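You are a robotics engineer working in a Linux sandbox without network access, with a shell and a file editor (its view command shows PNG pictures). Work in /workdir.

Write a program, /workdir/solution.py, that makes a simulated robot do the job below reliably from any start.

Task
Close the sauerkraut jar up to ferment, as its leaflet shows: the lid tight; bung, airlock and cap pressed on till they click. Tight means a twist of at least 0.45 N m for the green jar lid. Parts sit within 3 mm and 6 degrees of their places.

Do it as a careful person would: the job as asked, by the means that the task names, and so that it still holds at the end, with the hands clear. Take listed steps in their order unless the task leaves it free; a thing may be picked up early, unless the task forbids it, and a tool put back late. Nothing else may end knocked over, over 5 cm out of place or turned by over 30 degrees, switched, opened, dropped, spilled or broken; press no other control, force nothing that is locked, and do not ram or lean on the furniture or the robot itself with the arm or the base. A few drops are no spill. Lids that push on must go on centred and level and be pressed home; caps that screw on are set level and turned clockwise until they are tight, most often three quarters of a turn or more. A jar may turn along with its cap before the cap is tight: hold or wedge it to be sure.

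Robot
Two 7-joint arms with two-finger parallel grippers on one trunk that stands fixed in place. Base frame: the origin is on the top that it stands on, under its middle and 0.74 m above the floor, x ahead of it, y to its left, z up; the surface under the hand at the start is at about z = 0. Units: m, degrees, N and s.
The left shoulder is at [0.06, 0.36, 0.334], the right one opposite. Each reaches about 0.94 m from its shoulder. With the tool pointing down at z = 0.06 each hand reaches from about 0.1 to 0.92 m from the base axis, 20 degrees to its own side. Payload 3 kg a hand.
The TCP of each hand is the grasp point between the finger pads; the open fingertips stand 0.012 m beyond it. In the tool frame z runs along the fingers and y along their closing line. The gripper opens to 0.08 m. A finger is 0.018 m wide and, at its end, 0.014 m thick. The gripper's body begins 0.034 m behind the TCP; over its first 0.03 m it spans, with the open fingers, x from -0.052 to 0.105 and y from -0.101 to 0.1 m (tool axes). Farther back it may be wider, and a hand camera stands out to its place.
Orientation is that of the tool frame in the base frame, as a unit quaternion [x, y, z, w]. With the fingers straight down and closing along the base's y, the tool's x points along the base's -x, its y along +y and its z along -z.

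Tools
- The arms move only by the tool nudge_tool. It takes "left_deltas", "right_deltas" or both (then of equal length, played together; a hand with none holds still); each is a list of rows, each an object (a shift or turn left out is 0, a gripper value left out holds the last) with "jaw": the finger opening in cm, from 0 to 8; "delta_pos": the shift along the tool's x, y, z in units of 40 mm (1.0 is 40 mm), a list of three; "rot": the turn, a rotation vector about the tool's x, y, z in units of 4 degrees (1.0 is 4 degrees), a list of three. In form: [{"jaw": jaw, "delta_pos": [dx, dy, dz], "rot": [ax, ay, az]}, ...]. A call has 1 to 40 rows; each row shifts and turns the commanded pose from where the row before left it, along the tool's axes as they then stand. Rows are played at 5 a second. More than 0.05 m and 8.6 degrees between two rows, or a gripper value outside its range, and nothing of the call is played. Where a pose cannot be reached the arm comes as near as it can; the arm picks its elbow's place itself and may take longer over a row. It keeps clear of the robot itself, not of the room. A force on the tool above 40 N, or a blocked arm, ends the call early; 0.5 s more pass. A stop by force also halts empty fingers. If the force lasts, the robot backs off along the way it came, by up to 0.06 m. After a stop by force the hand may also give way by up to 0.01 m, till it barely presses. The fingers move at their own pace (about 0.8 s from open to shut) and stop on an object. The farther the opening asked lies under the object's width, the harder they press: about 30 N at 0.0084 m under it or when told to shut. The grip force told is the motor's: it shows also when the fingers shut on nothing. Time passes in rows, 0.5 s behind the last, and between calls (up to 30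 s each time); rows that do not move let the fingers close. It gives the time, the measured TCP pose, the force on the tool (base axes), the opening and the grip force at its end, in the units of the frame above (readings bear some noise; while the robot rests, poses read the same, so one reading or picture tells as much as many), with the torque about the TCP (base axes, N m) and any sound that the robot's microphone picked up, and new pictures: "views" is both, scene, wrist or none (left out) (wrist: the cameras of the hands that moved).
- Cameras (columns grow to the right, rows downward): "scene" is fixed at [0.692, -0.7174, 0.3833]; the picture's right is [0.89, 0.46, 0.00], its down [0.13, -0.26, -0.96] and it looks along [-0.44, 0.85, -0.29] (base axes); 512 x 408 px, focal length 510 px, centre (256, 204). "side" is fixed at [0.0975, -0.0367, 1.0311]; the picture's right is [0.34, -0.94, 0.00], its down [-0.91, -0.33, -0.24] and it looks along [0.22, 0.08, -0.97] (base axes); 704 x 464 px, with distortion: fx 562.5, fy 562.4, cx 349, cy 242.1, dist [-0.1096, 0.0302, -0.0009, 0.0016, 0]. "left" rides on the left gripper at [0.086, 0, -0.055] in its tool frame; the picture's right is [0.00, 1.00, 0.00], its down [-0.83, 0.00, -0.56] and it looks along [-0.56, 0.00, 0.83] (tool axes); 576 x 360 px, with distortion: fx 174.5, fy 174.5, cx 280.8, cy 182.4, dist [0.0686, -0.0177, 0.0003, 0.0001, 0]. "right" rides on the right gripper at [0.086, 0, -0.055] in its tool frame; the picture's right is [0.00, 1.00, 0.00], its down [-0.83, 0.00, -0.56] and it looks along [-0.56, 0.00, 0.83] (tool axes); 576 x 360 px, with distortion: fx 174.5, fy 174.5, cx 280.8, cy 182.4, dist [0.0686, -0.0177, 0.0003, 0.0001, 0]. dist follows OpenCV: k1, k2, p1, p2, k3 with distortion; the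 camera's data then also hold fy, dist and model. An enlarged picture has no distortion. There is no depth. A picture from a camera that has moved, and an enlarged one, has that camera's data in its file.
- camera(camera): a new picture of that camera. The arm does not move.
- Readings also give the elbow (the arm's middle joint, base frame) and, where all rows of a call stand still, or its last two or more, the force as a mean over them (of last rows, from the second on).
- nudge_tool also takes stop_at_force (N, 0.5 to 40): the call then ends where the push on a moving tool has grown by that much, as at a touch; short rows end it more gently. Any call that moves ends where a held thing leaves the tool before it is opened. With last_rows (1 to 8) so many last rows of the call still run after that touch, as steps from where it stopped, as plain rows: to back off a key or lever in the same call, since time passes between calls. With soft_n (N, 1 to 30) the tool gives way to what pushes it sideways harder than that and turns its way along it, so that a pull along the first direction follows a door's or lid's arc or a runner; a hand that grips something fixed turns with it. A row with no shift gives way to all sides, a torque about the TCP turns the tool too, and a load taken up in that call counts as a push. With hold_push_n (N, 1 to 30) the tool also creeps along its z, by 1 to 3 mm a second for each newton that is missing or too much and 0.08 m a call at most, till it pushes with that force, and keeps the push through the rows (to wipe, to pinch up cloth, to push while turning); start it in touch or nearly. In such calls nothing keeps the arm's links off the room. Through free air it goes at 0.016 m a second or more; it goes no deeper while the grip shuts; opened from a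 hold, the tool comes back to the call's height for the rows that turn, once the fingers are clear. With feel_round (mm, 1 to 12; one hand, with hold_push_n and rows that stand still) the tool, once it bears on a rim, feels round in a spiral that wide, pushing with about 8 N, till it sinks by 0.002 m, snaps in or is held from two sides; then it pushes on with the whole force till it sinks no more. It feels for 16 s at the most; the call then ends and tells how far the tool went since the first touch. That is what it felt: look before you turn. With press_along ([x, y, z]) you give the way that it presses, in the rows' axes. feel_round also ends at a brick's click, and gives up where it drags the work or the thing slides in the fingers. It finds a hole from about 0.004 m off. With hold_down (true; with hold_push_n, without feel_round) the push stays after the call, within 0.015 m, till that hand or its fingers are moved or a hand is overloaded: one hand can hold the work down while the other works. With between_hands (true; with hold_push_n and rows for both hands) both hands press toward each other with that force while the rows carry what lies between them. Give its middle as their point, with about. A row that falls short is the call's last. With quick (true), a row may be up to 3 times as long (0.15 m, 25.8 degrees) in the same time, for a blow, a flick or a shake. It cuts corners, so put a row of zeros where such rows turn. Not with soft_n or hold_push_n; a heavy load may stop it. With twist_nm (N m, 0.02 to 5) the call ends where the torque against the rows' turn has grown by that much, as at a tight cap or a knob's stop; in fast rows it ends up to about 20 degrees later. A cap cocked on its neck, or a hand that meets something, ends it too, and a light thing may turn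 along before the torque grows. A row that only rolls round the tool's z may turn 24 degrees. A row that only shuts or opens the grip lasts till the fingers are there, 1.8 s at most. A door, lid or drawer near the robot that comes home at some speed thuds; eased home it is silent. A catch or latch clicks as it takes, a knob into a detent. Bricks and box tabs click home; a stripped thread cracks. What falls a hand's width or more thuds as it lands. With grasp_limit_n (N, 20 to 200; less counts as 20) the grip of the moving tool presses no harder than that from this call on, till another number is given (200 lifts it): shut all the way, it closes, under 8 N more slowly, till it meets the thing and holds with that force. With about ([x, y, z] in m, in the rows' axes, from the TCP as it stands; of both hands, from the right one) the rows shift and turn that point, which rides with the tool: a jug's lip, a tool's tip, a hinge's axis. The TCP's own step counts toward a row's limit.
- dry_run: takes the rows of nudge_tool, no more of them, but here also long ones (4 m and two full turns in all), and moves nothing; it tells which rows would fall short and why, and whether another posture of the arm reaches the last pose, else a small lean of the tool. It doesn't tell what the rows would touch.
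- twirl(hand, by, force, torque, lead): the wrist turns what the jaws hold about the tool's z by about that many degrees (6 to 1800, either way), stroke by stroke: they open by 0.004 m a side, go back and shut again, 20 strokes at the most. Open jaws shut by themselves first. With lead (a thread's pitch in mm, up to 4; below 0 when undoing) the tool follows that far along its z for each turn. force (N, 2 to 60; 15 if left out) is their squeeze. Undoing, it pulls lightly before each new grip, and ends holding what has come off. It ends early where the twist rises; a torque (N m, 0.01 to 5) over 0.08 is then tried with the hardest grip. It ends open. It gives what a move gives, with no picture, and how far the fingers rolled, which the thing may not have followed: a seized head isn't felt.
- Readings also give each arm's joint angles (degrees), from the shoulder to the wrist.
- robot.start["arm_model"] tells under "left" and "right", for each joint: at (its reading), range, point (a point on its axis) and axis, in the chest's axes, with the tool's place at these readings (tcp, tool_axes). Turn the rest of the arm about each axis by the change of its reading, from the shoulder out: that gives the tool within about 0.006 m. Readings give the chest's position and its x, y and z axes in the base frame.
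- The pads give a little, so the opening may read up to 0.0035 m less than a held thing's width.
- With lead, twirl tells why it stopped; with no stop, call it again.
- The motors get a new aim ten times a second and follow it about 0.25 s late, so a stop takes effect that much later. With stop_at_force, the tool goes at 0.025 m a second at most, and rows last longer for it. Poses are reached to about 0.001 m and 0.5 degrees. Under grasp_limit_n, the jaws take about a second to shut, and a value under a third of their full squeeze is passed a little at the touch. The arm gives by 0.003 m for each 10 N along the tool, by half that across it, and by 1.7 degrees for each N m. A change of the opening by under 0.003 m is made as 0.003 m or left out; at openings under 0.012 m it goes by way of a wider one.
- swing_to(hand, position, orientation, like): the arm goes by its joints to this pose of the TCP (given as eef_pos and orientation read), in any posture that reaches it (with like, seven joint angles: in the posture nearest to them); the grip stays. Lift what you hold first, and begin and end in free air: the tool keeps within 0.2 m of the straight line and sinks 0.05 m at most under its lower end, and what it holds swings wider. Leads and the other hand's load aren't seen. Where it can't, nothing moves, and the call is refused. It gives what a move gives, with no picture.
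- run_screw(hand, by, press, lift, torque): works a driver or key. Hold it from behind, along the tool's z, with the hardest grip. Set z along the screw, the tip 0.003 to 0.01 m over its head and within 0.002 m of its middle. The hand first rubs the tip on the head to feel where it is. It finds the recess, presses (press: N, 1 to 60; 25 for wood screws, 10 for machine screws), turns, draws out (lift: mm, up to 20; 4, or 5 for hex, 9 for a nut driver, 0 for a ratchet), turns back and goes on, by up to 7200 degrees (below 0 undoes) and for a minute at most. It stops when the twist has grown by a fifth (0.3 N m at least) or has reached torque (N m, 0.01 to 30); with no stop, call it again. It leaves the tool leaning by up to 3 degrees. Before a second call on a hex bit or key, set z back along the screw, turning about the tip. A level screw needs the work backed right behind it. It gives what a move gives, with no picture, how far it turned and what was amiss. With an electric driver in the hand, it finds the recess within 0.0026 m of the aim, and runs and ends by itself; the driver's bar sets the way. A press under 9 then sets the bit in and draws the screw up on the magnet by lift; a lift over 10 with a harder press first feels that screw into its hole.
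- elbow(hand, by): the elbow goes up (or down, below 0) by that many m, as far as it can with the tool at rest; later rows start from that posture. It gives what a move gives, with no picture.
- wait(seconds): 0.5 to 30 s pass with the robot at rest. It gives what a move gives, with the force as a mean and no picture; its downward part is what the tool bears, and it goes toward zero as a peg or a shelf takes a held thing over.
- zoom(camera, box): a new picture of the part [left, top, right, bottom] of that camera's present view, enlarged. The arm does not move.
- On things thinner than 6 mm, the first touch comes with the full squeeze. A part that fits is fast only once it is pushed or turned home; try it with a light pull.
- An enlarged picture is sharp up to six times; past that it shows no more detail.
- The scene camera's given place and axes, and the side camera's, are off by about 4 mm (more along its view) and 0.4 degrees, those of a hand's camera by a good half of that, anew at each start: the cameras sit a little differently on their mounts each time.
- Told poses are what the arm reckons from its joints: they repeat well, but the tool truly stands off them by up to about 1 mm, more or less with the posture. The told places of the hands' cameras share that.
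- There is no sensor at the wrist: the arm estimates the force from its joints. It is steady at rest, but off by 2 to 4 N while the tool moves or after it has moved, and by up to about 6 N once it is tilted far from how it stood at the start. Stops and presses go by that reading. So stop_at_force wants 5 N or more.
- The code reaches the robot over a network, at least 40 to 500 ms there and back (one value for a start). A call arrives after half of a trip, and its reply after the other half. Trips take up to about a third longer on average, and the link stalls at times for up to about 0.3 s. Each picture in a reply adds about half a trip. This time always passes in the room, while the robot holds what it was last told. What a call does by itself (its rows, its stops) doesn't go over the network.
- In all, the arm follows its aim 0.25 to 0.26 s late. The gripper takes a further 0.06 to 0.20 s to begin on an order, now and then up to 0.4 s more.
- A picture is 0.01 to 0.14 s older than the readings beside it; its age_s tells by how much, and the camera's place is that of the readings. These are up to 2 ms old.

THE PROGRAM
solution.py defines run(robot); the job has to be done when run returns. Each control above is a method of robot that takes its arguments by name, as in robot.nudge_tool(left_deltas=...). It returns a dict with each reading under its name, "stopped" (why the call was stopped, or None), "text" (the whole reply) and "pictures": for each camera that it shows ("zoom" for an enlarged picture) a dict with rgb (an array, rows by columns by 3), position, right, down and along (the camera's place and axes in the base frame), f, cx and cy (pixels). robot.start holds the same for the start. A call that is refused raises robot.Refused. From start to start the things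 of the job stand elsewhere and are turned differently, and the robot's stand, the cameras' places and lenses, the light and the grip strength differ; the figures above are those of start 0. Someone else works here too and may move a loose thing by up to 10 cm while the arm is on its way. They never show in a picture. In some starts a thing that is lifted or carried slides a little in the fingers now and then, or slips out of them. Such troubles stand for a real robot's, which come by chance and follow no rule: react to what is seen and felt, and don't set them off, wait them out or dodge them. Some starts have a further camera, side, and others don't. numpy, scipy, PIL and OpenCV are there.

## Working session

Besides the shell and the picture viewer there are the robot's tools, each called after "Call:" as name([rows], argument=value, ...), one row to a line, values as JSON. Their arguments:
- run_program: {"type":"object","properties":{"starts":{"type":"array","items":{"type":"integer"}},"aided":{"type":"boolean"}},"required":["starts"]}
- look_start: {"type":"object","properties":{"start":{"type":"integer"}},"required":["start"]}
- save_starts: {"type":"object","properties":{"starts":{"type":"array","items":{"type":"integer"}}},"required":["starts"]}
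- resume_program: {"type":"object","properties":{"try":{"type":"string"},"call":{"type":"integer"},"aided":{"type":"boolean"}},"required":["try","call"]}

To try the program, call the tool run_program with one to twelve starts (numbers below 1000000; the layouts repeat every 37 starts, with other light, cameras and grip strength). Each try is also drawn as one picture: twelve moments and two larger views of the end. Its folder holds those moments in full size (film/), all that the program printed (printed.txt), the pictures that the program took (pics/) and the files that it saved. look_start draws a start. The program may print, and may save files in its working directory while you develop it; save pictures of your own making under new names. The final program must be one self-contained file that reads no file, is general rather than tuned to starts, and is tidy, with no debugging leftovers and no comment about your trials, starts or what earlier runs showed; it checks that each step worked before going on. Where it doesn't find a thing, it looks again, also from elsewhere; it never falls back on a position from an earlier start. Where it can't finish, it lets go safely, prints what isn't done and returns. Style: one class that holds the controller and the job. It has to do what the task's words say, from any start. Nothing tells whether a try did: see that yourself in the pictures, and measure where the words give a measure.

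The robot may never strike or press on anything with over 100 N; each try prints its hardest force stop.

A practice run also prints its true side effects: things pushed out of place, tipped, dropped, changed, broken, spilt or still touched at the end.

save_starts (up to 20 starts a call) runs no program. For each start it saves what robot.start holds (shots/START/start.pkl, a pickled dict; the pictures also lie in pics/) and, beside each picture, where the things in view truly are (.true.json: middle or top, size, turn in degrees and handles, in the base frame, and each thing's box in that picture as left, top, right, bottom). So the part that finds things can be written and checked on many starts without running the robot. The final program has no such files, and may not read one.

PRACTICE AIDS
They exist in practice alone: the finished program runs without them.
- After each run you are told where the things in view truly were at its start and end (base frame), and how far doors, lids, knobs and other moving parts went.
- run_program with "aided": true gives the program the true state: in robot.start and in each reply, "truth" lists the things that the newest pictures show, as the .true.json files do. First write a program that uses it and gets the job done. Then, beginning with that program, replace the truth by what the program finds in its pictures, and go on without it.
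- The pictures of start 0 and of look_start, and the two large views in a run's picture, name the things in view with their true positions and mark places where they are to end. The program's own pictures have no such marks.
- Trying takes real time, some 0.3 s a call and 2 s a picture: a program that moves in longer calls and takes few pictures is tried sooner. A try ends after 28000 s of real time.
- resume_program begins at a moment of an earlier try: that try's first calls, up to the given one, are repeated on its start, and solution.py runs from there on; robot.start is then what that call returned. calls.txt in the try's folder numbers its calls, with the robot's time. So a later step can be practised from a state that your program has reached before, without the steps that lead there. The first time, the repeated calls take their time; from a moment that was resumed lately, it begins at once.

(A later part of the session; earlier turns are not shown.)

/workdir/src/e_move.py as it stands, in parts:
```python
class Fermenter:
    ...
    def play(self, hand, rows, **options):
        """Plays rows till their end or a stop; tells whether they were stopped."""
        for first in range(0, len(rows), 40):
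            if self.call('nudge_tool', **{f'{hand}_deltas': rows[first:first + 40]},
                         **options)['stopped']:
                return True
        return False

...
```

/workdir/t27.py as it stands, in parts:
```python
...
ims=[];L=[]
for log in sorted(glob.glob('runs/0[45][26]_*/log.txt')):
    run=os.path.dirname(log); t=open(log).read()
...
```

Call:
run_program(starts=[1,8,0,6,7,9], aided=true)

```text
start 1: the program ran to its end; ended at 570 s after 438 calls; force stops 1, the hardest at 119 N; side effects: none; picture: runs/067_start1/film.png
truly, at the start (base frame, m): sauerkraut jar middle [0.284, 0.055, 0.059], turned 57.0 degrees; cabbage guard middle [0.196, 0.396, 0.027], turned 123.0 degrees; stoneware weight middle [0.227, 0.227, 0.024], turned -106.0 degrees; jar seal middle [0.318, 0.462, 0.011], turned -14.0 degrees; airlock bell middle [0.264, -0.099, 0.027], turned -46.0 degrees; green jar lid middle [0.369, 0.242, 0.028], turned -88.0 degrees; rubber bung middle [0.394, -0.231, 0.013], turned 81.0 degrees; airlock body middle [0.361, -0.117, 0.027], turned -62.0 degrees; airlock cap middle [0.221, -0.205, 0.013], turned 57.0 degrees; fermenting jar leaflet middle [0.566, 0.097, 0.133], turned -93.0 degrees; airlock board middle [0.305, -0.14, 0.017], turned -90.0 degrees
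truly, at the end (base frame, m): sauerkraut jar middle [0.194, 0.038, 0.059], turned 51.0 degrees; cabbage guard middle [0.194, 0.038, 0.097], turned 101.0 degrees; stoneware weight middle [0.195, 0.039, 0.098], turned -114.0 degrees; jar seal middle [0.194, 0.037, 0.117], turned -76.0 degrees; airlock bell middle [0.194, 0.038, 0.182], turned -15.0 degrees; green jar lid middle [0.194, 0.038, 0.124], turned 78.0 degrees; rubber bung middle [0.194, 0.038, 0.142], turned 173.0 degrees; airlock body middle [0.194, 0.038, 0.172], turned -59.0 degrees; airlock cap middle [0.195, 0.038, 0.207], turned 89.0 degrees
['the jar is not where it was', 'the cap has slipped out of the fingers']

start 8: the program ran to its end; ended at 723 s after 419 calls; force stops 0; side effects: none; picture: runs/067_start8/film.png
truly, at the start (base frame, m): sauerkraut jar middle [0.271, -0.009, 0.059], turned -172.0 degrees; cabbage guard middle [0.288, 0.361, 0.025], turned -172.0 degrees; stoneware weight middle [0.202, 0.169, 0.024], turned -3.0 degrees; jar seal middle [0.463, 0.275, 0.012], turned 90.0 degrees; airlock bell middle [0.217, -0.089, 0.01], turned 25.0 degrees; green jar lid middle [0.327, 0.155, 0.028], turned 157.0 degrees; rubber bung middle [0.373, -0.278, 0.012], turned -166.0 degrees; airlock body middle [0.367, -0.19, 0.027], turned -179.0 degrees; airlock cap middle [0.385, -0.108, 0.012], turned 99.0 degrees; fermenting jar leaflet middle [0.565, -0.001, 0.133], turned -88.0 degrees; jar parts board middle [0.32, 0.225, 0.005], turned -90.0 degrees; airlock board middle [0.299, -0.185, 0.017], turned -87.0 degrees
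truly, at the end (base frame, m): sauerkraut jar middle [0.27, -0.009, 0.059], turned -173.0 degrees; cabbage guard middle [0.269, -0.01, 0.097], turned -160.0 degrees; stoneware weight middle [0.27, -0.009, 0.098], turned -21.0 degrees; jar seal middle [0.27, -0.009, 0.117], turned -16.0 degrees; airlock bell middle [0.27, -0.009, 0.182], turned -42.0 degrees; green jar lid middle [0.27, -0.009, 0.123], turned -69.0 degrees; rubber bung middle [0.27, -0.009, 0.141], turned 144.0 degrees; airlock body middle [0.27, -0.009, 0.172], turned -20.0 degrees; airlock cap middle [0.27, -0.009, 0.207], turned 153.0 degrees
[]

start 0: the program ran to its end; ended at 715 s after 448 calls; force stops 0; side effects: none; picture: runs/067_start0/film.png
truly, at the start (base frame, m): sauerkraut jar middle [0.292, 0.011, 0.059], turned -55.0 degrees; cabbage guard middle [0.318, 0.4, 0.023], turned 99.0 degrees; stoneware weight middle [0.263, 0.258, 0.024], turned 61.0 degrees; jar seal middle [0.472, 0.357, 0.012], turned -106.0 degrees; airlock bell middle [0.319, -0.08, 0.01], turned 173.0 degrees; green jar lid middle [0.401, 0.204, 0.028], turned -136.0 degrees; rubber bung middle [0.376, -0.142, 0.022], turned 60.0 degrees; airlock body middle [0.384, -0.282, 0.024], turned -30.0 degrees; airlock cap middle [0.292, -0.272, 0.014], turned -176.0 degrees; fermenting jar leaflet middle [0.617, -0.019, 0.133], turned -97.0 degrees; airlock board middle [0.355, -0.19, 0.017], turned -90.0 degrees
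truly, at the end (base frame, m): sauerkraut jar middle [0.291, 0.01, 0.059], turned -57.0 degrees; cabbage guard middle [0.291, 0.01, 0.097], turned 157.0 degrees; stoneware weight middle [0.292, 0.009, 0.098], turned 37.0 degrees; jar seal middle [0.292, 0.01, 0.117], turned -139.0 degrees; airlock bell middle [0.293, 0.01, 0.182], turned -64.0 degrees; green jar lid middle [0.291, 0.01, 0.123], turned -16.0 degrees; rubber bung middle [0.291, 0.01, 0.141], turned 55.0 degrees; airlock body middle [0.291, 0.01, 0.172], turned -48.0 degrees; airlock cap middle [0.291, 0.01, 0.207], turned 129.0 degrees
['the fingers met something on their way to the bell', 'the left arm does not swing there', 'the left arm does not swing there', 'the left arm does not swing there']

start 6: the program ran to its end; ended at 625 s after 393 calls; force stops 0; side effects: none; picture: runs/067_start6/film.png
truly, at the start (base frame, m): sauerkraut jar middle [0.322, -0.008, 0.059], turned 58.0 degrees; cabbage guard middle [0.257, 0.306, 0.027], turned 109.0 degrees; stoneware weight middle [0.234, 0.183, 0.021], turned -58.0 degrees; jar seal middle [0.39, 0.361, 0.013], turned 11.0 degrees; airlock bell middle [0.378, -0.117, 0.027], turned 147.0 degrees; green jar lid middle [0.43, 0.165, 0.028], turned -90.0 degrees; rubber bung middle [0.44, -0.138, 0.022], turned 28.0 degrees; airlock body middle [0.392, -0.23, 0.027], turned -12.0 degrees; airlock cap middle [0.307, -0.234, 0.015], turned 28.0 degrees; fermenting jar leaflet middle [0.623, 0.014, 0.133], turned -87.0 degrees; airlock board middle [0.384, -0.193, 0.017], turned -80.0 degrees; jar parts board middle [0.37, 0.225, 0.005], turned -90.0 degrees
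truly, at the end (base frame, m): sauerkraut jar middle [0.322, -0.008, 0.059], turned 57.0 degrees; cabbage guard middle [0.322, -0.008, 0.097], turned 112.0 degrees; stoneware weight middle [0.322, -0.009, 0.098], turned -103.0 degrees; jar seal middle [0.322, -0.007, 0.117], turned -65.0 degrees; airlock bell middle [0.322, -0.007, 0.182], turned 159.0 degrees; green jar lid middle [0.322, -0.008, 0.124], turned 74.0 degrees; rubber bung middle [0.322, -0.008, 0.141], turned 60.0 degrees; airlock body middle [0.322, -0.008, 0.172], turned -50.0 degrees; airlock cap middle [0.322, -0.008, 0.207], turned 5.0 degrees
['the weight has slipped out of the fingers']

start 7: the program ran to its end; ended at 582 s after 336 calls; force stops 1, the hardest at 155 N; side effects: none; picture: runs/067_start7/film.png
truly, at the start (base frame, m): sauerkraut jar middle [0.341, 0.004, 0.059], turned 24.0 degrees; cabbage guard middle [0.26, 0.408, 0.023], turned -10.0 degrees; stoneware weight middle [0.256, 0.263, 0.024], turned 89.0 degrees; jar seal middle [0.433, 0.356, 0.012], turned 123.0 degrees; airlock bell middle [0.397, -0.148, 0.027], turned -90.0 degrees; green jar lid middle [0.363, 0.181, 0.028], turned -98.0 degrees; rubber bung middle [0.332, -0.125, 0.022], turned 76.0 degrees; airlock body middle [0.494, -0.169, 0.018], turned 3.0 degrees; airlock cap middle [0.3, -0.274, 0.014], turned -119.0 degrees; fermenting jar leaflet middle [0.618, -0.071, 0.133], turned -96.0 degrees; airlock board middle [0.355, -0.19, 0.017], turned -90.0 degrees; jar parts board middle [0.312, 0.248, 0.005], turned -98.0 degrees
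truly, at the end (base frame, m): sauerkraut jar middle [0.341, 0.004, 0.059], turned 24.0 degrees; cabbage guard middle [0.34, 0.004, 0.097], turned 47.0 degrees; stoneware weight middle [0.34, 0.003, 0.098], turned 104.0 degrees; jar seal middle [0.341, 0.005, 0.117], turned 98.0 degrees; airlock bell middle [0.397, -0.148, 0.027], turned -90.0 degrees; green jar lid middle [0.341, 0.004, 0.124], turned 73.0 degrees; rubber bung middle [0.341, 0.004, 0.143], turned 98.0 degrees; airlock body middle [0.494, -0.169, 0.018], turned 3.0 degrees; airlock cap middle [0.3, -0.274, 0.014], turned -119.0 degrees
Not done: body, bell, cap; the body cannot be gripped as it lies.
['the fingers did not close on the bung', 'the body cannot be gripped as it lies', 'the body cannot be gripped as it lies', 'the body cannot be gripped as it lies', 'the body cannot be gripped as it lies', 'the body cannot be gripped as it lies', 'the body cannot be gripped as it lies', 'the body cannot be gripped as it lies', 'the body cannot be gripped as it lies']

start 9: the program ran to its end; ended at 543 s after 386 calls; force stops 0; side effects: none; picture: runs/067_start9/film.png
truly, at the start (base frame, m): sauerkraut jar middle [0.373, 0.171, 0.059], turned 179.0 degrees; cabbage guard middle [0.232, 0.513, 0.025], turned -94.0 degrees; stoneware weight middle [0.272, 0.346, 0.024], turned -118.0 degrees; jar seal middle [0.396, 0.5, 0.015], turned -95.0 degrees; airlock bell middle [0.441, 0.061, 0.01], turned -24.0 degrees; green jar lid middle [0.424, 0.326, 0.028], turned -89.0 degrees; rubber bung middle [0.278, 0.052, 0.013], turned -126.0 degrees; airlock body middle [0.381, -0.182, 0.018], turned -102.0 degrees; airlock cap middle [0.28, -0.093, 0.016], turned 9.0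 degrees; fermenting jar leaflet middle [0.612, 0.06, 0.133], turned -92.0 degrees; jar parts board middle [0.364, 0.385, 0.005], turned -89.0 degrees; airlock board middle [0.355, -0.04, 0.017], turned -90.0 degrees
truly, at the end (base frame, m): sauerkraut jar middle [0.371, 0.17, 0.059], turned 177.0 degrees; cabbage guard middle [0.371, 0.169, 0.097], turned -38.0 degrees; stoneware weight middle [0.37, 0.169, 0.098], turned -116.0 degrees; jar seal middle [0.371, 0.17, 0.117], turned -126.0 degrees; airlock bell middle [0.371, 0.171, 0.182], turned -53.0 degrees; green jar lid middle [0.371, 0.17, 0.123], turned 79.0 degrees; rubber bung middle [0.371, 0.17, 0.142], turned -107.0 degrees; airlock body middle [0.371, 0.169, 0.172], turned 105.0 degrees; airlock cap middle [0.371, 0.169, 0.207], turned 38.0 degrees
[]
```

```bash
cd /workdir; ./sm 067 250; ./lg 067_start1 230 | grep -v " v[0-9]" | sed -n 1,70p
```

```text
## 067_start0
[46 56]    refused swing_to left [ 18.6   6.2 -15.9 150.7 -98.   -7.3 -60.5] it found no way there; nothing moved
[161 212] * PEEK v47 [-0.2 -0.6] 0.78 0.99 [ 0. -1.]
[174 236] * run down False 233 [-2.9  2.6 11.9]
[204 276] * TWIST True 6 9/13/3 25/12/2 38/17/1 37/20/3 68/22/1 66/24/1 z 142.3 jar -56 rel 319
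[215 288] * PEEK v52 [-0.3 -0.6] 0.93 0.98 [0. 0.]
[303 415] * LAY ANEW bell
[310 456] * TROUBLE Trouble('the fingers met something on their way to the bell') 
[315 462] * LAY ANEW bell
[327 514] !! MOVED bell [0.36, -0.381, 0.017] 93 -> [0.361, -0.383, 0.01] 90
[328 515] !! MOVED bell [0.361, -0.383, 0.01] 90 -> [0.356, -0.379, 0.01] 89
[364 580]    refused swing_to left [ 67.7  50.6   7.   75.8 -16.5  72.9 -38. ] it found no way there; nothing moved
[366 582]    refused swing_to left [ 67.7  50.6   7.   75.8 -16.5  72.9 -38. ] it found no way there; nothing moved
[367 583]    refused swing_to left [ 62.2  48.1   9.2  76.8 -17.4  74.3 -37.5] it found no way there; nothing moved
[367 583] * TROUBLE Trouble('the left arm does not swing there') 
[378 609]    refused swing_to left [ 46.4  58.5  39.5  73.9 -42.9  81.3 -26. ] it found no way there; nothing moved
[380 612]    refused swing_to left [ 46.4  58.5  39.5  73.9 -42.9  81.3 -26. ] it found no way there; nothing moved
[382 614]    refused swing_to left [ 46.4  58.5  39.5  73.9 -42.9  81.3 -26. ] it found no way there; nothing moved
[382 614] * TROUBLE Trouble('the left arm does not swing there') 
[393 642]    refused swing_to left [ 88.4  52.7 -22.1  76.1   6.9  71.8 -50. ] it found no way there; nothing moved
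[395 646]    refused swing_to left [ 88.4  52.7 -22.1  76.1   6.9  71.8 -50. ] it found no way there; nothing moved
[396 648]    refused swing_to left [ 83.7  50.  -21.   76.8   6.3  73.2 -49.6] it found no way there; nothing moved
[396 648] * TROUBLE Trouble('the left arm does not swing there') 
[438 714] FINAL guard [ 0  0 97] t0 weight [ 1 -1 98] t0 seal [  1   0 117] t0 lid [  0   0 123] t0 bung [  0   0 141] t0 body [  0   0 172] t0 bell [  2   0 182] t0 cap [  0   0 207] t0
## 067_start1
[35 34] !! MOVED jar [0.284, 0.055, 0.059] 0 -> [0.219, 0.044, 0.059] 0
[36 38] !! MOVED jar [0.219, 0.044, 0.059] 0 -> [0.192, 0.04, 0.059] 0
[43 47] * TROUBLE Trouble('the jar is not where it was') 
[88 110] * centred guard [-0.4 -0.2  0.1] true [-1.  0.] 0
[129 165] * centred weight [-0.  -0.   0.7] true [0. 0.] 0
[196 248] * PEEK v53 [-0.3  0.2] 0.74 0.98 [-1.  0.]
[210 272] * run down False 237 [-0.5  2.5 13.6]
[234 304]     left {} stopped in row 2 (left hand): the force on the tool passed its limit a [] F [1.3 1.1 1.4] T [0.17, -0.09, -0.01] at [192.4  38.  142.3]
[235 304] * TWIST False 2 6/11/1 10/14/2 z 142.3 jar 52 rel 325
[261 331] * TWIST True 7 -3/10/3 12/12/1 6/12/1 13/12/1 39/12/0 58/18/1 76/20/0 z 142.1 jar 51 rel 333
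[272 341] * PEEK v60 [-0.4  0.9] 0.81 0.99 [0. 1.]
[392 508] * TROUBLE Trouble('the cap has slipped out of the fingers') 
[438 570] FINAL guard [ 0  0 97] t0 weight [ 1  1 98] t0 seal [  0  -1 117] t0 lid [  0   0 124] t0 bung [  0   0 142] t0 body [  0   0 172] t0 bell [  0   0 182] t0 cap [  1   0 207] t0
## 067_start6
[76 116] * TROUBLE Trouble('the weight has slipped out of the fingers') 
[123 198] * centred weight [-0.3 -1.5  0.9] true [ 0. -1.] 0
[195 307] * PEEK v54 [-0.1 -0.5] 0.91 0.99 [0. 0.]
[209 335] * run down False 232 [-3.7  1.  16.1]
[236 375] * TWIST True 4 16/13/2 40/11/1 61/18/3 74/22/3 z 142.5 jar 58 rel 343
[247 388] * PEEK v59 [-0.1 -0.7] 0.88 0.98 [0. 0.]
[393 625] FINAL guard [ 0  0 97] t0 weight [ 0 -1 98] t0 seal [  0   1 117] t0 lid [  0   0 124] t0 bung [  0   0 141] t0 body [  0   0 172] t0 bell [  0   1 182] t0 cap [  0   0 207] t0
## 067_start7
[48 63]    refused swing_to left [-12.6  14.7  23.5 146.4 -91.1   0.8 -62.9] it found no way there; nothing moved
[163 233] * PEEK v49 [-0.8 -0.2] 0.92 0.98 [-1.  0.]
[176 260] * run down False 231 [-1.3  1.1 12.6]
[201 299]     left {} stopped in row 2 (left hand): the force on the tool passed its limit a [] F [-0.6 -0.7  0.7] T [0.03, -0.28, 0.2] at [340.6   4.6 141. ]
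[202 299] * TWIST False 4 26/13/1 37/15/2 48/21/1 35/20/2 z 141.0 jar 24 rel 307
[227 329] * TWIST True 7 32/11/1 41/18/3 55/18/1 65/20/2 54/22/2 58/23/0 64/25/1 z 141.8 jar 24 rel 311
[238 341] * PEEK v56 [-1.1  0.1] 0.88 0.98 [-1.  0.]
[251 366] !! MOVED bung [0.332, -0.125, 0.022] 0 -> [0.324, -0.2, 0.022] 0
[254 373] * TROUBLE Trouble('the fingers did not close on the bung') 
[309 464] * LAY ANEW body
[309 464] * TROUBLE Trouble('the body cannot be gripped as it lies') 
[312 478] * LAY ANEW body
[312 478] * TROUBLE Trouble('the body cannot be gripped as it lies') 
[316 494] * LAY ANEW body
[316 494] * TROUBLE Trouble('the body cannot be gripped as it lies') 
[319 507] * LAY ANEW body
[319 507] * TROUBLE Trouble('the body cannot be gripped as it lies') 
[322 521] * LAY ANEW body
[322 521] * TROUBLE Trouble('the body cannot be gripped as it lies') 
[325 536] * LAY ANEW body
[325 536] * TROUBLE Trouble('the body cannot be gripped as it lies') 
[328 549] * LAY ANEW body
[328 549] * TROUBLE Trouble('the body cannot be gripped as it lies') 
[331 563] * LAY ANEW body
[331 563] * TROUBLE Trouble('the body cannot be gripped as it lies') 
[335 582] FINAL guard [-1  0 97] t0 weight [-1 -1 98] t0 seal [  0   1 117] t0 lid [  0   0 124] t0 bung [  0   0 143] t1 body [ 153 -173   18] t91 bell [  56 -152   27] t0 cap [ -41 -278   14] t23
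## 067_start8
[112 182] * centred weight [-0.2 -0.4  1. ] true [0. 0.] 0
[184 294] * PEEK v51 [-1.8  2.4] 0.60 0.99 [-1. -1.]
[201 324] * run down False 234 [-3.9  2.4 18. ]
[233 373] * TWIST True 10 0/12/2 21/15/1 48/11/2 47/16/3 56/21/1 60/21/1 58/25/2 57/24/2 59/24/2 56/27/1 z 142.1 jar -173 rel 255
[244 387] * PEEK v56 [-0.9 -1.2] 0.90 0.98 [-1. -1.]
[329 533] * LAY ANEW bell
[346 601] !! MOVED bell [0.401, -0.379, 0.022] 89 -> [0.376, -0.352, 0.01] 90
[419 722] FINAL guard [-1 -1 97] t0 weight [ 0  0 98] t0 seal [  0   0 117] t0 lid [  0   0 123] t0 bung [  0   0 141] t0 body [  0   0 172] t0 bell [  0   0 182] t0 cap [  0   0 207] t0
## 067_start9
[45 50]    refused swing_to left [-10.9  -5.1  -6.8 161.2 -72.8   5.8 -51. ] it found no way there; nothing moved
[159 195] * PEEK v47 [-0.6 -0.6] 0.81 0.98 [ 0. -1.]
[173 218] * run down False 237 [-1.9  0.7 13.6]
[205 257] * TWIST True 9 0/13/0 9/14/1 23/13/1 32/19/4 41/22/5 52/21/1 69/25/3 55/25/3 68/29/4 z 142.1 jar 178 rel 97
[216 268] * PEEK v52 [-0.4 -0.3] 0.88 0.98 [ 0. -1.]
[302 389] * LAY ANEW bell
[317 450] !! MOVED bell [0.401, -0.338, 0.022] 90 -> [0.383, -0.327, 0.01] 90
[385 543] FINAL guard [ 0 -1 97] t0 weight [-1 -1 98] t0 seal [  0   0 117] t0 lid [  0   0 123] t0 bung [  0   0 142] t0 body [  0  -1 172] t0 bell [  0   1 182] t0 cap [  0  -1 207] t0
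/workdir/runs/067_start1
[29 24] === add guard
[35 34] !! MOVED jar [0.284, 0.055, 0.059] 0 -> [0.219, 0.044, 0.059] 0
[36 38] !! MOVED jar [0.219, 0.044, 0.059] 0 -> [0.192, 0.04, 0.059] 0
[43 47] * TROUBLE Trouble('the jar is not where it was') 
[43 47] === add guard
[51 61] take guard left tcp [-1.1  2.8 34.6] tilt -60 open 0.024 [ 14.2   3.8 -26.3 162.   -0.1  74.4  -2. ]
[61 77] held 0.0111 30.2
[65 81]   in hand moved [-0.1  0.6 -0.9] [-0.   0.1 -0.1]
[68 89] * let go [1.2 1.6 0.4]
[69 89] !! GUARD [-2. -1.]
[75 96] * off seat guard True [2.4 0.3 0.3]
[75 96] * centre guard [-2.1 -0.6  0.3] true [-2. -1.] 0
[88 110] * off seat guard True [0.6 0.1 0.2]
[88 110] * centred guard [-0.4 -0.2  0.1] true [-1.  0.] 0
[88 110] now guard [-1  0 98] t0
[88 110] === add weight
[93 118] take weight left tcp [ 0.   0.  25.7] tilt 30 open 0.038 [  44.1   -9.7   -7.7  169.1    1.6   50.5 -176. ]
[99 131]     left {'stop_at_force': 7} stopped in row 9  F F [ 0.8 -0.9 -0.2] T [0.27, -0.13, -0.19] at [226.5 226.7  36.1]
[101 134] held 0.025 36.9
[105 137]   in hand moved [ 1.9 -0.3  2.7] [-0.   0.3  0. ]
[109 145] * let go [0.4 1.4 0. ]
[116 151] * off seat weight True [1.4 0.7 0.3]
[116 151] * centre weight [-0.7 -1.3  0.7] true [-1. -1.] 0
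[129 165] * off seat weight True [0.1 0.7 0.2]
[129 165] * centred weight [-0.  -0.   0.7] true [0. 0.] 0
[129 165] now guard [-1  0 97] t0 weight [ 0  0 98] t0
[129 165] === add seal
[132 170] take seal left tcp [ 10.8 -40.2  16. ] tilt 0 open 0.0205 [ -26.6   -2.8    9.4  168.5   23.4   17.4 -128. ]
[140 183] held 0.008 37.0
[143 186]   in hand moved [-0.1  0.6 -0.1] [-0.2 -0.4  0. ]
[147 192]     left {'stop_at_force': 6} stopped in row 6  F F [ 0.2 -0.3 -0.4] T [0.28, -0.29, -0.05] at [216.    5.2 130.9]
[147 192] * let go [0.7 4.3 0.1]
[154 198] * off seat seal True [0.5 4.3 0.1]
[158 203] !! GUARD [0. 0.]
[163 209] * press [ 0.3  1.5 26.2] 0.4
[166 213] now guard [-1  0 97] t0 weight [ 0  1 98] t0 seal [  0  -1 117] t0
[166 213] === add lid
[169 216] take lid left tcp [ 0.  -0.  34.4] tilt 0 open 0.0592 [  31.    -7.5  -11.4  168.7   -5.    18.7 -104. ]
[177 229] held 0.0464 36.9
[181 232]   in hand moved [-0.4  0.1  0.3] [ 0.1  0.5 -0. ]
[185 238] * let go [0.5 9.4 0.3]
[192 243] * off seat lid True [0.2 6.2 0.2]
[199 251] * grip lid 540 jar 56 rel 149
[210 272] * run down False 237 [-0.5  2.5 13.6]
[217 277] * off seat lid True [0.2 2.5 1. ]
[218 277] * grip lid 237 jar 56 rel 92
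[231 301] * run down True 0 [-0.2  4.2 12.3]
[234 304]     left {} stopped in row 2  hand): the force on the tool passed its limit a F [1.3 1.1 1.4] T [0.17, -0.09, -0.01] at [192.4  38.  142.3]
[235 304] * TWIST False 2 6/11/1 10/14/2 z 142.3 jar 52 rel 325
[242 310] * off seat lid True [ 0.2 -1.5  0.7]
[243 310] * grip lid 0 jar 52 rel 325
[253 324] * run down True 0 [ 1.   1.6 10.2]
[261 331] * TWIST True 7 -3/10/3 12/12/1 6/12/1 13/12/1 39/12/0 58/18/1 76/20/0 z 142.1 jar 51 rel 333
[268 336] * off seat lid True [ 0.2 -1.1  0.1]
[274 344] now guard [ 0  1 97] t0 weight [ 1  1 98] t0 lid [  0   0 124] t0
[274 344] === add bung
[279 353] take bung right tcp [-0.  0. 25.] tilt 0 open 0.0378 [ 56.5   0.5 -35.3 163.8   0.4  15.5   4. ]
[287 369] held 0.0195 7.6
[290 372]   in hand moved [-0.7  0.3  0.5] [ 0.8 -0.1 -0. ]
[294 378]     right {'stop_at_force': 6} stopped in row 6  F F [ 1.2 -0.4  0.5] T [-0.22, 0.11, -0.02] at [195.7  36.8 164.3]
[294 378] * let go [0.3 9.9 0.2]
[301 383] * off seat bung True [ 0.5 11.   0.8]
[310 395]     right {}  ['heard: snap'] F [-0.6  2.2 13.5] T [-0.27, 0.26, 0.36] at [196.   37.2 166.6]
[310 395] * press [-0.6  2.2 13.5] 0.7
[313 399] now guard [ 0  1 97] t0 weight [ 1  1 98] t0 bung [  0   0 142] t1
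[313 399] === add body
[319 406] take body right tcp [-0.   0.  49.5] tilt -90 open 0.048 [ 55.4   2.4 -15.7 160.7   2.1  16.8  10. ]
[328 419] held 0.0344 17.2
[332 424]   in hand moved [0.6 0.4 0.2] [ 0.  -0.6  0.2]
```

```bash
cd /workdir; ./lg 067_start7 230 | grep -v " v[0-9]" | sed -n 1,75p
```

```text
/workdir/runs/067_start7
[33 30] === add guard
[38 43] take guard left tcp [ 0.  -0.  26.9] tilt 0 open 0.024 [   4.3    6.   -34.5  159.  -153.9  -23.4  -62. ]
[48 63] held 0.0109 33.0
[48 63]    refused swing_to left [-12.6  14.7  23.5 146.4 -91.1   0.8 -62.9] it found no way there; nothing moved
[56 74]   in hand moved [-0.6  0.2  1. ] [-0.3  0.1  0. ]
[60 84] * let go [0.6 2.8 0.2]
[67 90] * off seat guard True [ 0.5 -0.1  0.1]
[67 90] * centre guard [-0.5 -0.1 -0.1] true [-1.  0.] 0
[67 90] now guard [-1  0 98] t0
[67 90] === add weight
[72 98] take weight left tcp [ 0.   0.  25.7] tilt 30 open 0.038 [  21.7   -9.9   -1.8  169.6   13.9   49.4 -170. ]
[80 115] held 0.0256 36.1
[84 120]   in hand moved [ 0.8 -0.3 -0. ] [-0.1  0.2  0.1]
[88 129] * let go [0.4 1.6 0.2]
[95 138] * off seat weight True [1.  0.9 0.1]
[95 138] * centre weight [-0.5 -0.8  0.9] true [-1. -1.] 0
[95 138] now guard [-1 -1 97] t0 weight [-1 -1 98] t0
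[95 138] === add seal
[98 142] take seal left tcp [ 25.  -33.2  16. ] tilt 0 open 0.0205 [  -3.1    7.     7.2  152.3   15.2   26.5 -152. ]
[106 156] held 0.0081 35.8
[109 160]   in hand moved [-0.6  0.3 -0.2] [-0.1 -0.1  0. ]
[113 166]     left {'stop_at_force': 6} stopped in row 9  F F [-0.8 -0.9 -0.9] T [0.09, -0.24, 0.0] at [351.5 -35.2 126.9]
[113 166] * let go [0.7 0.6 0.4]
[120 174] * off seat seal True [0.7 1.4 1. ]
[130 188] * press [-1.1 -0.2 25.4] 0.5
[133 192] now guard [-1  0 97] t0 weight [-1 -1 98] t0 seal [  1   0 117] t0
[133 192] === add lid
[136 195] take lid left tcp [ 0.   0.  34.4] tilt 0 open 0.0592 [  15.6   -4.5   16.1  164.9    4.    19.4 -116. ]
[144 210] held 0.046 36.7
[148 214]   in hand moved [ 0.3 -0.3 -0.1] [-0.1 -0.1 -0. ]
[152 221] * let go [0.7 9.4 0.3]
[159 228] * off seat lid True [0.2 7.  0.3]
[166 237] * grip lid 540 jar 24 rel 126
[176 260] * run down False 231 [-1.3  1.1 12.6]
[183 266] * off seat lid True [0.2 2.6 0.3]
[184 266] * grip lid 231 jar 24 rel 76
[196 293] * run down True 0 [-1.9 -0.8 14.3]
[201 299]     left {} stopped in row 2  hand): the force on the tool passed its limit a F [-0.6 -0.7  0.7] T [0.03, -0.28, 0.2] at [340.6   4.6 141. ]
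[202 299] * TWIST False 4 26/13/1 37/15/2 48/21/1 35/20/2 z 141.0 jar 24 rel 307
[209 305] * off seat lid True [ 0.1 -0.2  0.3]
[210 305] * grip lid 0 jar 24 rel 307
[219 321] * run down True 0 [-1.3  1.9 12. ]
[227 329] * TWIST True 7 32/11/1 41/18/3 55/18/1 65/20/2 54/22/2 58/23/0 64/25/1 z 141.8 jar 24 rel 311
[234 336] * off seat lid True [ 0.3 -0.4  0.1]
[240 345] now guard [-1  0 97] t0 weight [-1 -1 98] t0 lid [  0   0 124] t0
[240 345] === add bung
[246 356] take bung right tcp [-0.  0. 25.] tilt 0 open 0.0378 [ 58.   -1.5 -17.4 163.6  -2.1  17.8 -20. ]
[251 366] !! MOVED bung [0.332, -0.125, 0.022] 0 -> [0.324, -0.2, 0.022] 0
[254 373] * TROUBLE Trouble('the fingers did not close on the bung') 
[256 376] === add bung
[266 389] take bung left tcp [-0.  0. 25.] tilt 0 open 0.0378 [ 44.2  32.4  21.4 111.7 -18.   39.  -44. ]
[278 417] held 0.0201 9.0
[281 420]   in hand moved [-0.8  0.1  0.3] [0.1 0.8 0. ]
[285 427]     left {'stop_at_force': 6} stopped in row 7  F F [-1.6 -1.   1.4] T [-0.1, -0.25, 0.37] at [341.    5.6 163. ]
[285 427] * let go [0.3 8.9 0.2]
[292 434] * off seat bung True [0.5 9.2 0.3]
[300 447]     left {}  ['heard: snap'] F [ 0.3 -1.4 19.5] T [0.15, -0.14, 0.25] at [341.    5.1 167.2]
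[300 447] * press [ 0.3 -1.4 19.5] 1.3
[303 452] now guard [-1  0 97] t0 weight [-1 -1 98] t0 bung [  0   0 143] t1
[303 452] === add body
[309 464] * LAY ANEW body
[309 464] * TROUBLE Trouble('the body cannot be gripped as it lies') 
[309 464] === add body
[312 478] * LAY ANEW body
[312 478] * TROUBLE Trouble('the body cannot be gripped as it lies') 
[312 478] === add body
[316 494] * LAY ANEW body
[316 494] * TROUBLE Trouble('the body cannot be gripped as it lies') 
[316 494] === add body
[319 507] * LAY ANEW body
[319 507] * TROUBLE Trouble('the body cannot be gripped as it lies') 
[319 507] === add body
[322 521] * LAY ANEW body
[322 521] * TROUBLE Trouble('the body cannot be gripped as it lies') 
```

```bash
cd /workdir; grep -H -B2 -A1 "passed its limit" runs/*/log.txt | sed 's/nudge_tool//; s/.press_along[^]]*]//; s/runs\///; s/\/log.txt//' | cut -c1-260 | head -120; grep -c TWIST runs/0[4-6]*/log.txt | grep -v ":0"
```

```text
019_start15:[137 291]     left {} stopped in row 1 (left hand): the force on the tool passed its limit a [] F [0.9 1.8 1.4] T [-0.26, 0.18, -0.16] at [352.   10.5 147.6]
019_start15-[137 291] [ -1.6 302.4]
--
020_start15-[187 437]     left {'hold_push_n': 28}  [] F [ 0.   3.3 28.2] T [-0.17, 0.33, 0.66] at [353.2   8.8 139.3]
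020_start15-[188 437] push 28 jar -27.0 [0.353, 0.008, 0.059] lid -62.0 [0.353, 0.008, 0.123] rel 325.0
020_start15:[189 438]     left {'hold_push_n': 28} stopped in row 3 (left hand): the force on the tool passed its limit a [] F [-1.7  4.1  2.2] T [-0.06, 0.03, 0.05] at [352.5   9.1 139.3]
020_start15-[190 438] push 28 jar -32.0 [0.352, 0.009, 0.059] lid -67.0 [0.352, 0.009, 0.123] rel 325.0
--
026_start4-[138 194] !! MOVED guard [0.347, -0.048, 0.097] 0 -> [0.34, -0.052, 0.097] 0
026_start4-[138 194] !! MOVED weight [0.347, -0.049, 0.098] 0 -> [0.34, -0.053, 0.098] 0
026_start4:[138 199]     left {'hold_push_n': 8, 'twist_nm': 0.6} stopped in row 24 (left hand): the force on the tool passed its limit  ['stops so far: 1, the hardest at 48 N'] F [ 1.4 -2.4 -1. ] T [-0.23, -0.36, -0.08] at [348.  -46.8 143.8]
026_start4-[138 199] * screw 229 3.4
--
032_start0-[211 297] roll 3.6 jar [293.  10.] -63.0 0 lid 0.124 -16.0 g [ 3. -2.] F [-2.2  0.1 25.7] Tz -0.15 [293.8  10.2 139.2] 0.0461
032_start0-[212 298] roll 3.1 jar [293.  10.] -63.0 0 lid 0.123 -19.0 g [ 3. -2.] F [-2.9  0.9 27. ] Tz 0.68 [293.8  10.2 139.2] 0.0461
032_start0:[213 300]     left {} stopped in row 5 (left hand): the force on the tool passed its limit a ['stops so far: 1, the hardest at 45 N'] F [-1.1 -1.9  0.7] T [-0.34, -0.3, -0.16] at [293.8  10.  139.2]
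032_start0-[213 300] roll 2.2 jar [293.  10.] -65.0 0 lid 0.124 -21.0 g [ 3. -2.] F [-1.1 -1.9  0.7] Tz -0.16 [293.8  10.  139.2] 0.0461
--
033_start0-[317 391] * off seat lid [ 0.1 -1.3  0.3]
033_start0-[324 399] !! GUARD [-1. -3.]
033_start0:[325 402]     left {} stopped in row 3 (left hand): the force on the tool passed its limit a [] F [-0.5 -0.6  0.7] T [-0.15, -0.16, -0.22] at [294.1   6.2 139.1]
033_start0-[349 423] 33 -117/43 T-0.22 F0 g-1,-4 | -119/44 T-0.05 F0 g-1,-3 | -119/44 T0.03 F0 g-1,-3 | -120/44 T0.07 F0 g-1,-3 | -121/43 T0.13 F0 g0,-3 | -123/44 T-0.12 F0 g0,-3 | -123/43 T-0.07 F2 g0,-4 | -124/44 T0.09 F0 g-1,-4 | -126/44 T0.07 F0 g0,-4 | -1
--
037_start0-[227 310] v3 check_seat lid OK sc 1.40 sup 0.87 fill 0.57 at [293.7  10.1 123.6] tilt 0.1 err [ 0.7  0.1 -0.4] 0 0.2s
037_start0-[227 310] * off seat lid [ 0.1 -1.1  0.4]
037_start0:[244 332]     left {} stopped in row 1 (left hand): the force on the tool passed its limit a [] F [-2.6  0.6  3.6] T [0.04, -0.07, 0.11] at [294.6   9.3 139.5]
037_start0-[244 332] -64/56 T-0.03 F[-4 10 31] | -65/46 T-0.15 F[-4  6 27] | -65/45 T0.29 F[-2  3 18] | -66/45 T0.30 F[-1 -3 13] | -67/45 T0.15 F[-6  2 25] | -68/45 T0.57 F[-2 -2 18] | -68/44 T0.42 F[-4 -2 17] | -69/44 T0.55 F[-2 -3 17] | -70/44 T0.43 F[-5  1 
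--
038_start0-[193 271] v1 check_seat lid OK sc 1.71 sup 0.93 fill 0.76 at [293.1  10.4 123.9] tilt 0.2 err [ 0.1  0.4 -0.1] 0 0.2s
038_start0-[193 271] * off seat lid [ 0.  -0.8  0.3]
038_start0:[211 296]     left {} stopped in row 2 (left hand): the force on the tool passed its limit a [] F [ 1.8 -0.7  0.7] T [0.23, -0.09, -0.24] at [294.1   9.9 139.3]
038_start0-[211 296] -63/68 T0.0 F-2,2,28 | -63/52 T0.1 F-2,2,27 | -63/50 T0.1 F-3,3,29 | -63/49 T0.1 F-2,2,30 | -63/46 T0.1 F-3,3,30 | -63/45 T0.4 F-3,3,30 | -64/45 T0.9 F-4,3,30 | -65/44 T-0.2 F2,-1,1 [294.1   9.9 139.3]
--
039_start0-[81 105] * off seat lid [0.2 0.3 0.3]
039_start0-[81 105] -57/92 T-0.2 F0
039_start0:[90 118]     left {} stopped in row 2 (left hand): the force on the tool passed its limit a [] F [ 0.1 -2.5  1.5] T [-0.13, 0.04, -0.25] at [293.9   8.8 139.7]
039_start0-[90 118] -57/92 T-0.0 F22 | -57/91 T0.1 F15 | -59/91 T-0.3 F31 | -60/91 T-0.2 F1 [293.9   8.8 139.7]
--
042_start0-[226 312] (1, 1, 0) -71/53 T-0.3 F-3,4,24 | -71/52 T-0.2 F-5,6,27 | -71/50 T-0.1 F-5,7,27 | -71/48 T0.2 F-6,6,26 | -71/47 T0.3 F-5,4,25 | -72/46 T0.6 F-2,1,21 | -74/46 T0.5 F0,0,21 [297.2   7.  143. ]
042_start0-[234 321] (-1, -1, 0) -73/51 T-0.1 F6,6,21 | -73/49 T-0.1 F6,4,18 | -74/48 T0.1 F6,-1,16 | -75/47 T0.0 F3,0,17 | -75/46 T0.4 F0,-1,18 | -79/47 T-0.1 F-1,-5,12 [293.6   5.3 142.3]
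042_start0:[237 324]     left {} stopped in row 2 (left hand): the force on the tool passed its limit a [] F [-2.   3.4  2.6] T [-0.17, -0.12, -0.14] at [295.2   6.2 142.5]
042_start0-[242 329] (0, 0, 0) -76/51 T-0.1 F-3,4,6 | -77/50 T-0.2 F0,1,0 | -77/48 T-0.1 F0,0,1 | -78/47 T-0.2 F0,1,1 | -80/47 T0.1 F-1,0,2 [295.    6.2 142.3]
--
046_start1-[180 250] * off seat lid True [ 0.2 -0.6  1.1]
046_start1-[181 250] * grip lid 0 jar 50 rel 318
046_start1:[209 280]     left {} stopped in row 2 (left hand): the force on the tool passed its limit a [] F [-0.6 -0.9  0.1] T [0.48, 0.03, 0.08] at [285.1  53.1 139.2]
046_start1:[211 283]     left {} stopped in row 3 (left hand): the force on the tool passed its limit a [] F [ 2.9 -1.5 -0.3] T [0.07, 0.01, 0.08] at [286.   51.1 139.1]
046_start1:[217 289]     left {} stopped in row 2 (left hand): the force on the tool passed its limit a [] F [-3.9  3.6  9.2] T [0.65, -0.86, 0.04] at [285.8  50.  139.1]
046_start1:[222 295]     left {} stopped in row 2 (left hand): the force on the tool passed its limit a [] F [1.4 1.  0. ] T [0.33, -0.21, 0.04] at [285.8  49.1 139.2]
046_start1:[224 297]     left {} stopped in row 3 (left hand): the force on the tool passed its limit a [] F [-1.5 -1.8  0.4] T [0.29, -0.19, 0.18] at [286.1  48.  139.2]
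046_start1:[229 303]     left {} stopped in row 2 (left hand): the force on the tool passed its limit a [] F [ 0.5 -2.9 -0.3] T [0.28, 0.11, 0.02] at [287.1  47.1 139.1]
046_start1:[233 307]     left {} stopped in row 3 (left hand): the force on the tool passed its limit a [] F [ 4.  -2.1  5.9] T [-0.2, 0.15, 0.13] at [287.2  45.6 139.2]
046_start1:[238 313]     left {} stopped in row 2 (left hand): the force on the tool passed its limit a [] F [-2.8  0.   3.5] T [0.3, -0.26, -0.03] at [288.3  45.  139.2]
046_start1:[240 315]     left {} stopped in row 3 (left hand): the force on the tool passed its limit a [] F [-0.4 -1.7  0.3] T [0.02, -0.35, -0.09] at [288.6  43.5 139.2]
046_start1:[245 321]     left {} stopped in row 2 (left hand): the force on the tool passed its limit a [] F [ 3.9 -1.3  6.2] T [0.6, 0.1, -0.14] at [288.9  42.2 139.1]
046_start1:[249 325]     left {} stopped in row 2 (left hand): the force on the tool passed its limit a [] F [ 3.3 -4.3 -1.5] T [-0.05, -0.1, 0.06] at [290.1  42.3 139.3]
046_start1:[253 330]     left {} stopped in row 2 (left hand): the force on the tool passed its limit a [] F [-1.   0.   8.1] T [0.5, -0.44, 0.07] at [290.3  41.5 139.2]
046_start1:[255 332]     left {} stopped in row 3 (left hand): the force on the tool passed its limit a [] F [ 0.1 -3.1 -1. ] T [0.4, -0.19, 0.03] at [290.6  40.6 139.2]
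046_start1:[259 337]     left {} stopped in row 2 (left hand): the force on the tool passed its limit a [] F [-3.5  1.1  4.5] T [0.29, -0.34, -0.04] at [291.9  39.4 139.1]
046_start1:[261 339]     left {} stopped in row 3 (left hand): the force on the tool passed its limit a [] F [-2.5  2.   5.6] T [0.21, -0.35, -0.09] at [291.8  38.6 139.2]
046_start1:[266 345]     left {} stopped in row 2 (left hand): the force on the tool passed its limit a [] F [ 2.5 -3.3 -0.1] T [0.39, -0.14, -0.15] at [292.5  37.9 139.2]
046_start1:[271 351]     left {} stopped in row 2 (left hand): the force on the tool passed its limit a [] F [-3.7  0.9  4.1] T [0.87, -0.44, 0.12] at [292.8  37.1 139.2]
046_start1:[275 356]     left {} stopped in row 2 (left hand): the force on the tool passed its limit a [] F [-4.5 -1.2 10.1] T [0.51, -0.33, 0.2] at [293.6  35.1 139.3]
046_start1:[278 359]     left {} stopped in row 2 (left hand): the force on the tool passed its limit a [] F [-0.2 -4.7 -0.5] T [0.39, -0.3, 0.07] at [294.5  33.8 139. ]
046_start1:[281 362]     left {} stopped in row 2 (left hand): the force on the tool passed its limit a [] F [-1.   2.   3.7] T [0.36, 0.47, -0.18] at [295.4  32.1 139. ]
046_start1:[283 365]     left {} stopped in row 3 (left hand): the force on the tool passed its limit a [] F [-2.3  1.   3.9] T [0.42, -0.27, -0.23] at [296.6  30.6 138.9]
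046_start1:[287 370]     left {} stopped in row 2 (left hand): the force on the tool passed its limit a [] F [ 1.2 -1.6 -1.5] T [0.17, -0.17, -0.03] at [298.2  30.1 139.1]
046_start1:[289 372]     left {} stopped in row 3 (left hand): the force on the tool passed its limit a [] F [2.  0.1 0.8] T [0.39, 0.21, -0.08] at [298.9  28.6 139.1]
046_start1:[293 377]     left {} stopped in row 2 (left hand): the force on the tool passed its limit a [] F [-1.2  2.6  2.7] T [0.4, 0.72, 0.04] at [300.6  28.1 139.1]
046_start1:[296 380]     left {} stopped in row 2 (left hand): the force on the tool passed its limit a [] F [-3.   1.5  9.3] T [0.33, -0.2, -0.06] at [302.3  27.1 139.1]
046_start1:[299 384]     left {} stopped in row 2 (left hand): the force on the tool passed its limit a [] F [ 2.7 -2.9 -3.7] T [0.09, 0.09, -0.08] at [303.3  26.2 139.1]
046_start1:[303 388]     left {} stopped in row 2 (left hand): the force on the tool passed its limit a [] F [ 2.6 -1.9 -1.6] T [-0.06, 0.01, 0.1] at [305.4  25.2 139.1]
046_start1:[306 392]     left {} stopped in row 2 (left hand): the force on the tool passed its limit a [] F [-2.9  3.4  4.6] T [0.17, -0.36, -0.09] at [307.3  24.5 139.1]
046_start1:[311 398]     left {} stopped in row 2 (left hand): the force on the tool passed its limit a [] F [ 1.5 -1.1 -0.1] T [0.05, -0.34, 0.03] at [308.4  23.4 139.1]
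046_start1:[314 401]     left {} stopped in row 2 (left hand): the force on the tool passed its limit a [] F [ 1.   1.  -0.6] T [0.24, -0.2, 0.03] at [309.4  22.9 139.1]
046_start1:[317 405]     left {} stopped in row 2 (left hand): the force on the tool passed its limit a [] F [-0.6 -1.4  0.1] T [-0.12, -0.13, -0.07] at [310.9  22.3 139. ]
046_start1:[320 408]     left {} stopped in row 2 (left hand): the force on the tool passed its limit a [] F [-2.2  3.   3.6] T [0.09, -0.15, -0.07] at [312.   21.7 139. ]
046_start1:[323 412]     left {} stopped in row 2 (left hand): the force on the tool passed its limit a [] F [-1.5  2.   0.9] T [0.27, -0.23, -0.01] at [312.5  20.4 139.1]
046_start1:[326 415]     left {} stopped in row 2 (left hand): the force on the tool passed its limit a [] F [-0.8 -2.2 -1.2] T [0.11, -0.05, 0.02] at [313.6  20.  139.3]
046_start1:[329 419]     left {} stopped in row 2 (left hand): the force on the tool passed its limit a [] F [-3.   0.2  0.3] T [0.24, -0.3, 0.08] at [314.4  18.6 139.1]
046_start1:[332 423]     left {} stopped in row 2 (left hand): the force on the tool passed its limit a [] F [ 1.1 -0.4 -0.8] T [0.13, -0.08, 0.17] at [314.8  18.1 139. ]
046_start1:[336 427]     left {} stopped in row 1 (left hand): the force on the tool passed its limit a [] F [-3.3  1.3  4.4] T [0.23, -0.19, -0.21] at [315.3  16.6 138.9]
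046_start1:[341 432]     left {} stopped in row 2 (left hand): the force on the tool passed its limit a [] F [-3.7  2.5  4.2] T [-0.02, -0.14, 0.11] at [315.6  16.1 138.9]
046_start1:[345 437]     left {} stopped in row 2 (left hand): the force on the tool passed its limit a [] F [-1.4  0.7  0.3] T [0.38, -0.08, 0.0] at [315.6  15.2 139.3]
046_start1:[347 440]     left {} stopped in row 3 (left hand): the force on the tool passed its limit a [] F [-0.8  1.8  1.1] T [0.38, -0.13, 0.05] at [316.5  13.8 139. ]
046_start1:[351 444]     left {} stopped in row 2 (left hand): the force on the tool passed its limit a [] F [-1.7  2.1  4.3] T [0.52, -0.36, 0.15] at [317.9  12.7 139.1]
046_start1:[353 446]     left {} stopped in row 3 (left hand): the force on the tool passed its limit a [] F [-0.2  0.2  0.7] T [0.2, 0.08, -0.07] at [318.   11.  139.2]
046_start1:[357 451]     left {} stopped in row 2 (left hand): the force on the tool passed its limit a [] F [-3.2  3.   3.1] T [0.31, -0.05, 0.1] at [318.4  10.9 139.2]
046_start1:[360 454]     left {} stopped in row 2 (left hand): the force on the tool passed its limit a [] F [-1.4  0.8  0.3] T [0.23, -0.23, 0.09] at [319.4  10.4 139.3]
046_start1:[363 458]     left {} stopped in row 3 (left hand): the force on the tool passed its limit a [] F [-2.7  2.4  4.4] T [0.23, -0.13, 0.02] at [319.1   9.8 139.2]
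046_start1:[369 465]     left {} stopped in row 3 (left hand): the force on the tool passed its limit a [] F [-0.9  0.6  3.2] T [0.83, 0.41, -0.05] at [319.2   7.7 139.3]
046_start1:[374 470]     left {} stopped in row 2 (left hand): the force on the tool passed its limit a [] F [ 0.7 -0.3 -0.6] T [0.39, 0.0, -0.02] at [320.4   7.6 139. ]
046_start1:[377 474]     left {} stopped in row 2 (left hand): the force on the tool passed its limit a [] F [ 1.3 -1.  -0.5] T [0.01, -0.52, -0.05] at [321.   7. 139.]
046_start1:[380 478]     left {} stopped in row 3 (left hand): the force on the tool passed its limit a [] F [-2.2  3.2  3.5] T [0.09, -0.14, -0.01] at [320.7   6.7 139. ]
046_start1:[384 482]     left {} stopped in row 2 (left hand): the force on the tool passed its limit a [] F [-2.6  3.6  2.5] T [0.06, -0.04, 0.02] at [321.3   5.4 139.1]
046_start1:[388 486]     left {} stopped in row 2 (left hand): the force on the tool passed its limit a [] F [ 1.  -1.  -0.8] T [0.22, 0.14, -0.07] at [321.3   4.9 139.1]
046_start1:[391 490]     left {} stopped in row 3 (left hand): the force on the tool passed its limit a [] F [-2.3  6.2 12.1] T [0.26, -0.24, 0.07] at [321.3   3.9 139.1]
046_start1:[396 496]     left {} stopped in row 2 (left hand): the force on the tool passed its limit a [] F [-0.7  2.9  3.5] T [0.29, -0.29, -0.08] at [321.5   3.6 139. ]
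046_start1:[399 499]     left {} stopped in row 3 (left hand): the force on the tool passed its limit a [] F [1.3 2.  3.6] T [0.1, 0.56, 0.03] at [321.4   2.7 139. ]
046_start1:[403 504]     left {} stopped in row 3 (left hand): the force on the tool passed its limit a [] F [-2.5  0.8  0.4] T [0.33, -0.26, -0.06] at [321.    2.6 139. ]
046_start1:[408 509]     left {} stopped in row 2 (left hand): the force on the tool passed its limit a [] F [-3.5  4.1  6.4] T [0.47, -0.43, 0.05] at [321.    2.5 139. ]
046_start1:[411 513]     left {} stopped in row 3 (left hand): the force on the tool passed its limit a [] F [ 1.5 -1.1 -0.2] T [-0.01, 0.11, 0.03] at [320.6   2.2 139.2]
046_start1:[416 519]     left {} stopped in row 3 (left hand): the force on the tool passed its limit a [] F [-1.   0.  -0.8] T [-0.03, -0.26, -0.12] at [321.3   2.1 139.2]
046_start1:[421 524]     left {} stopped in row 3 (left hand): the force on the tool passed its limit a [] F [ 0.8 -0.1  0.4] T [0.05, 0.22, 0.06] at [320.9   2.2 139.2]
046_start1:[427 530]     left {} stopped in row 2 (left hand): the force on the tool passed its limit a [] F [-1.7  1.3  0.7] T [0.32, -0.13, 0.07] at [321.8   1.4 139.1]
046_start1:[433 537]     left {} stopped in row 2 (left hand): the force on the tool passed its limit a [] F [-0.9  2.3  5. ] T [0.55, -0.08, 0.11] at [322.    1.3 139.1]
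046_start1:[438 543]     left {} stopped in row 3 (left hand): the force on the tool passed its limit a [] F [-0.1  1.7  0.9] T [0.1, -0.02, 0.13] at [321.9   1.1 139.1]
046_start1:[443 549]     left {} stopped in row 2 (left hand): the force on the tool passed its limit a [] F [-2.2  2.2  4. ] T [0.22, -0.59, -0.03] at [322.8   0.6 139. ]
046_start1:[447 554]     left {} stopped in row 2 (left hand): the force on the tool passed its limit a [] F [-2.3  1.1  0.2] T [0.44, -0.19, -0.18] at [323.4   0.5 139.1]
046_start1-[457 563] * TWIST True 92 4/1 2/2 -7/0 2/0 -8/3 -10/3 10/2 5/6 8/6 55/18 15/2 9/0 33/29 7/0 11/5 6/0 -3/4 -18/0 39/30 64/23 74/32 94/32 z 139.1 jar -53 rel 340
--
046_start3-[176 236] * off seat lid True [ 0.1 -0.7  0.2]
046_start3-[177 236] * grip lid 0 jar 154 rel 352
046_start3:[198 261]     left {} stopped in row 2 (left hand): the force on the tool passed its limit a [] F [-2.   0.2  1.9] T [0.21, -0.2, 0.12] at [411.  -14.6 139.6]
046_start3-[225 286] * TWIST True 31 0/31 12/1 11/25 -7/27 0/28 6/28 -1/29 4/29 13/28 4/28 5/28 15/28 38/29 46/29 48/29 62/29 62/29 44/29 68/28 54/28 50/28 68/29 z 139.1 jar 139 rel 15
--
046_start4-[276 378] take bung right tcp [ 0. -0. 25.] tilt 0 open 0.0378 [  71.7    8.1  -72.8  161.1 -154.5  -18.4  -26. ]
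046_start4-[281 389] v61 take bung OK sup 0.80 fill 0.63 at [ 263.5 -331.1   12.7] tilt 0.3 err [-0.5 -1.1 -0.3] 0 0.1s
046_start4:[285 396]     right {} stopped in row 1 (right hand): the force on the tool passed its limit  [] F [-0.2  1.4 -2.3] T [-0.21, -0.02, -0.12] at [ 262.8 -331.    25. ]
046_start4-[286 398] held 0.0196 10.7
runs/046_start1/log.txt:1
runs/046_start3/log.txt:1
runs/046_start4/log.txt:1
runs/052_start1/log.txt:2
runs/052_start11/log.txt:1
runs/052_start2/log.txt:1
runs/052_start21/log.txt:1
runs/054_start2/log.txt:1
runs/055_start2/log.txt:2
runs/056_start11/log.txt:1
runs/056_start13/log.txt:1
runs/056_start21/log.txt:1
runs/056_start31/log.txt:1
runs/063_start1/log.txt:1
runs/063_start31/log.txt:1
runs/063_start5/log.txt:2
runs/063_start8/log.txt:1
runs/067_start0/log.txt:1
runs/067_start1/log.txt:2
runs/067_start6/log.txt:1
runs/067_start7/log.txt:2
runs/067_start8/log.txt:1
runs/067_start9/log.txt:1
```

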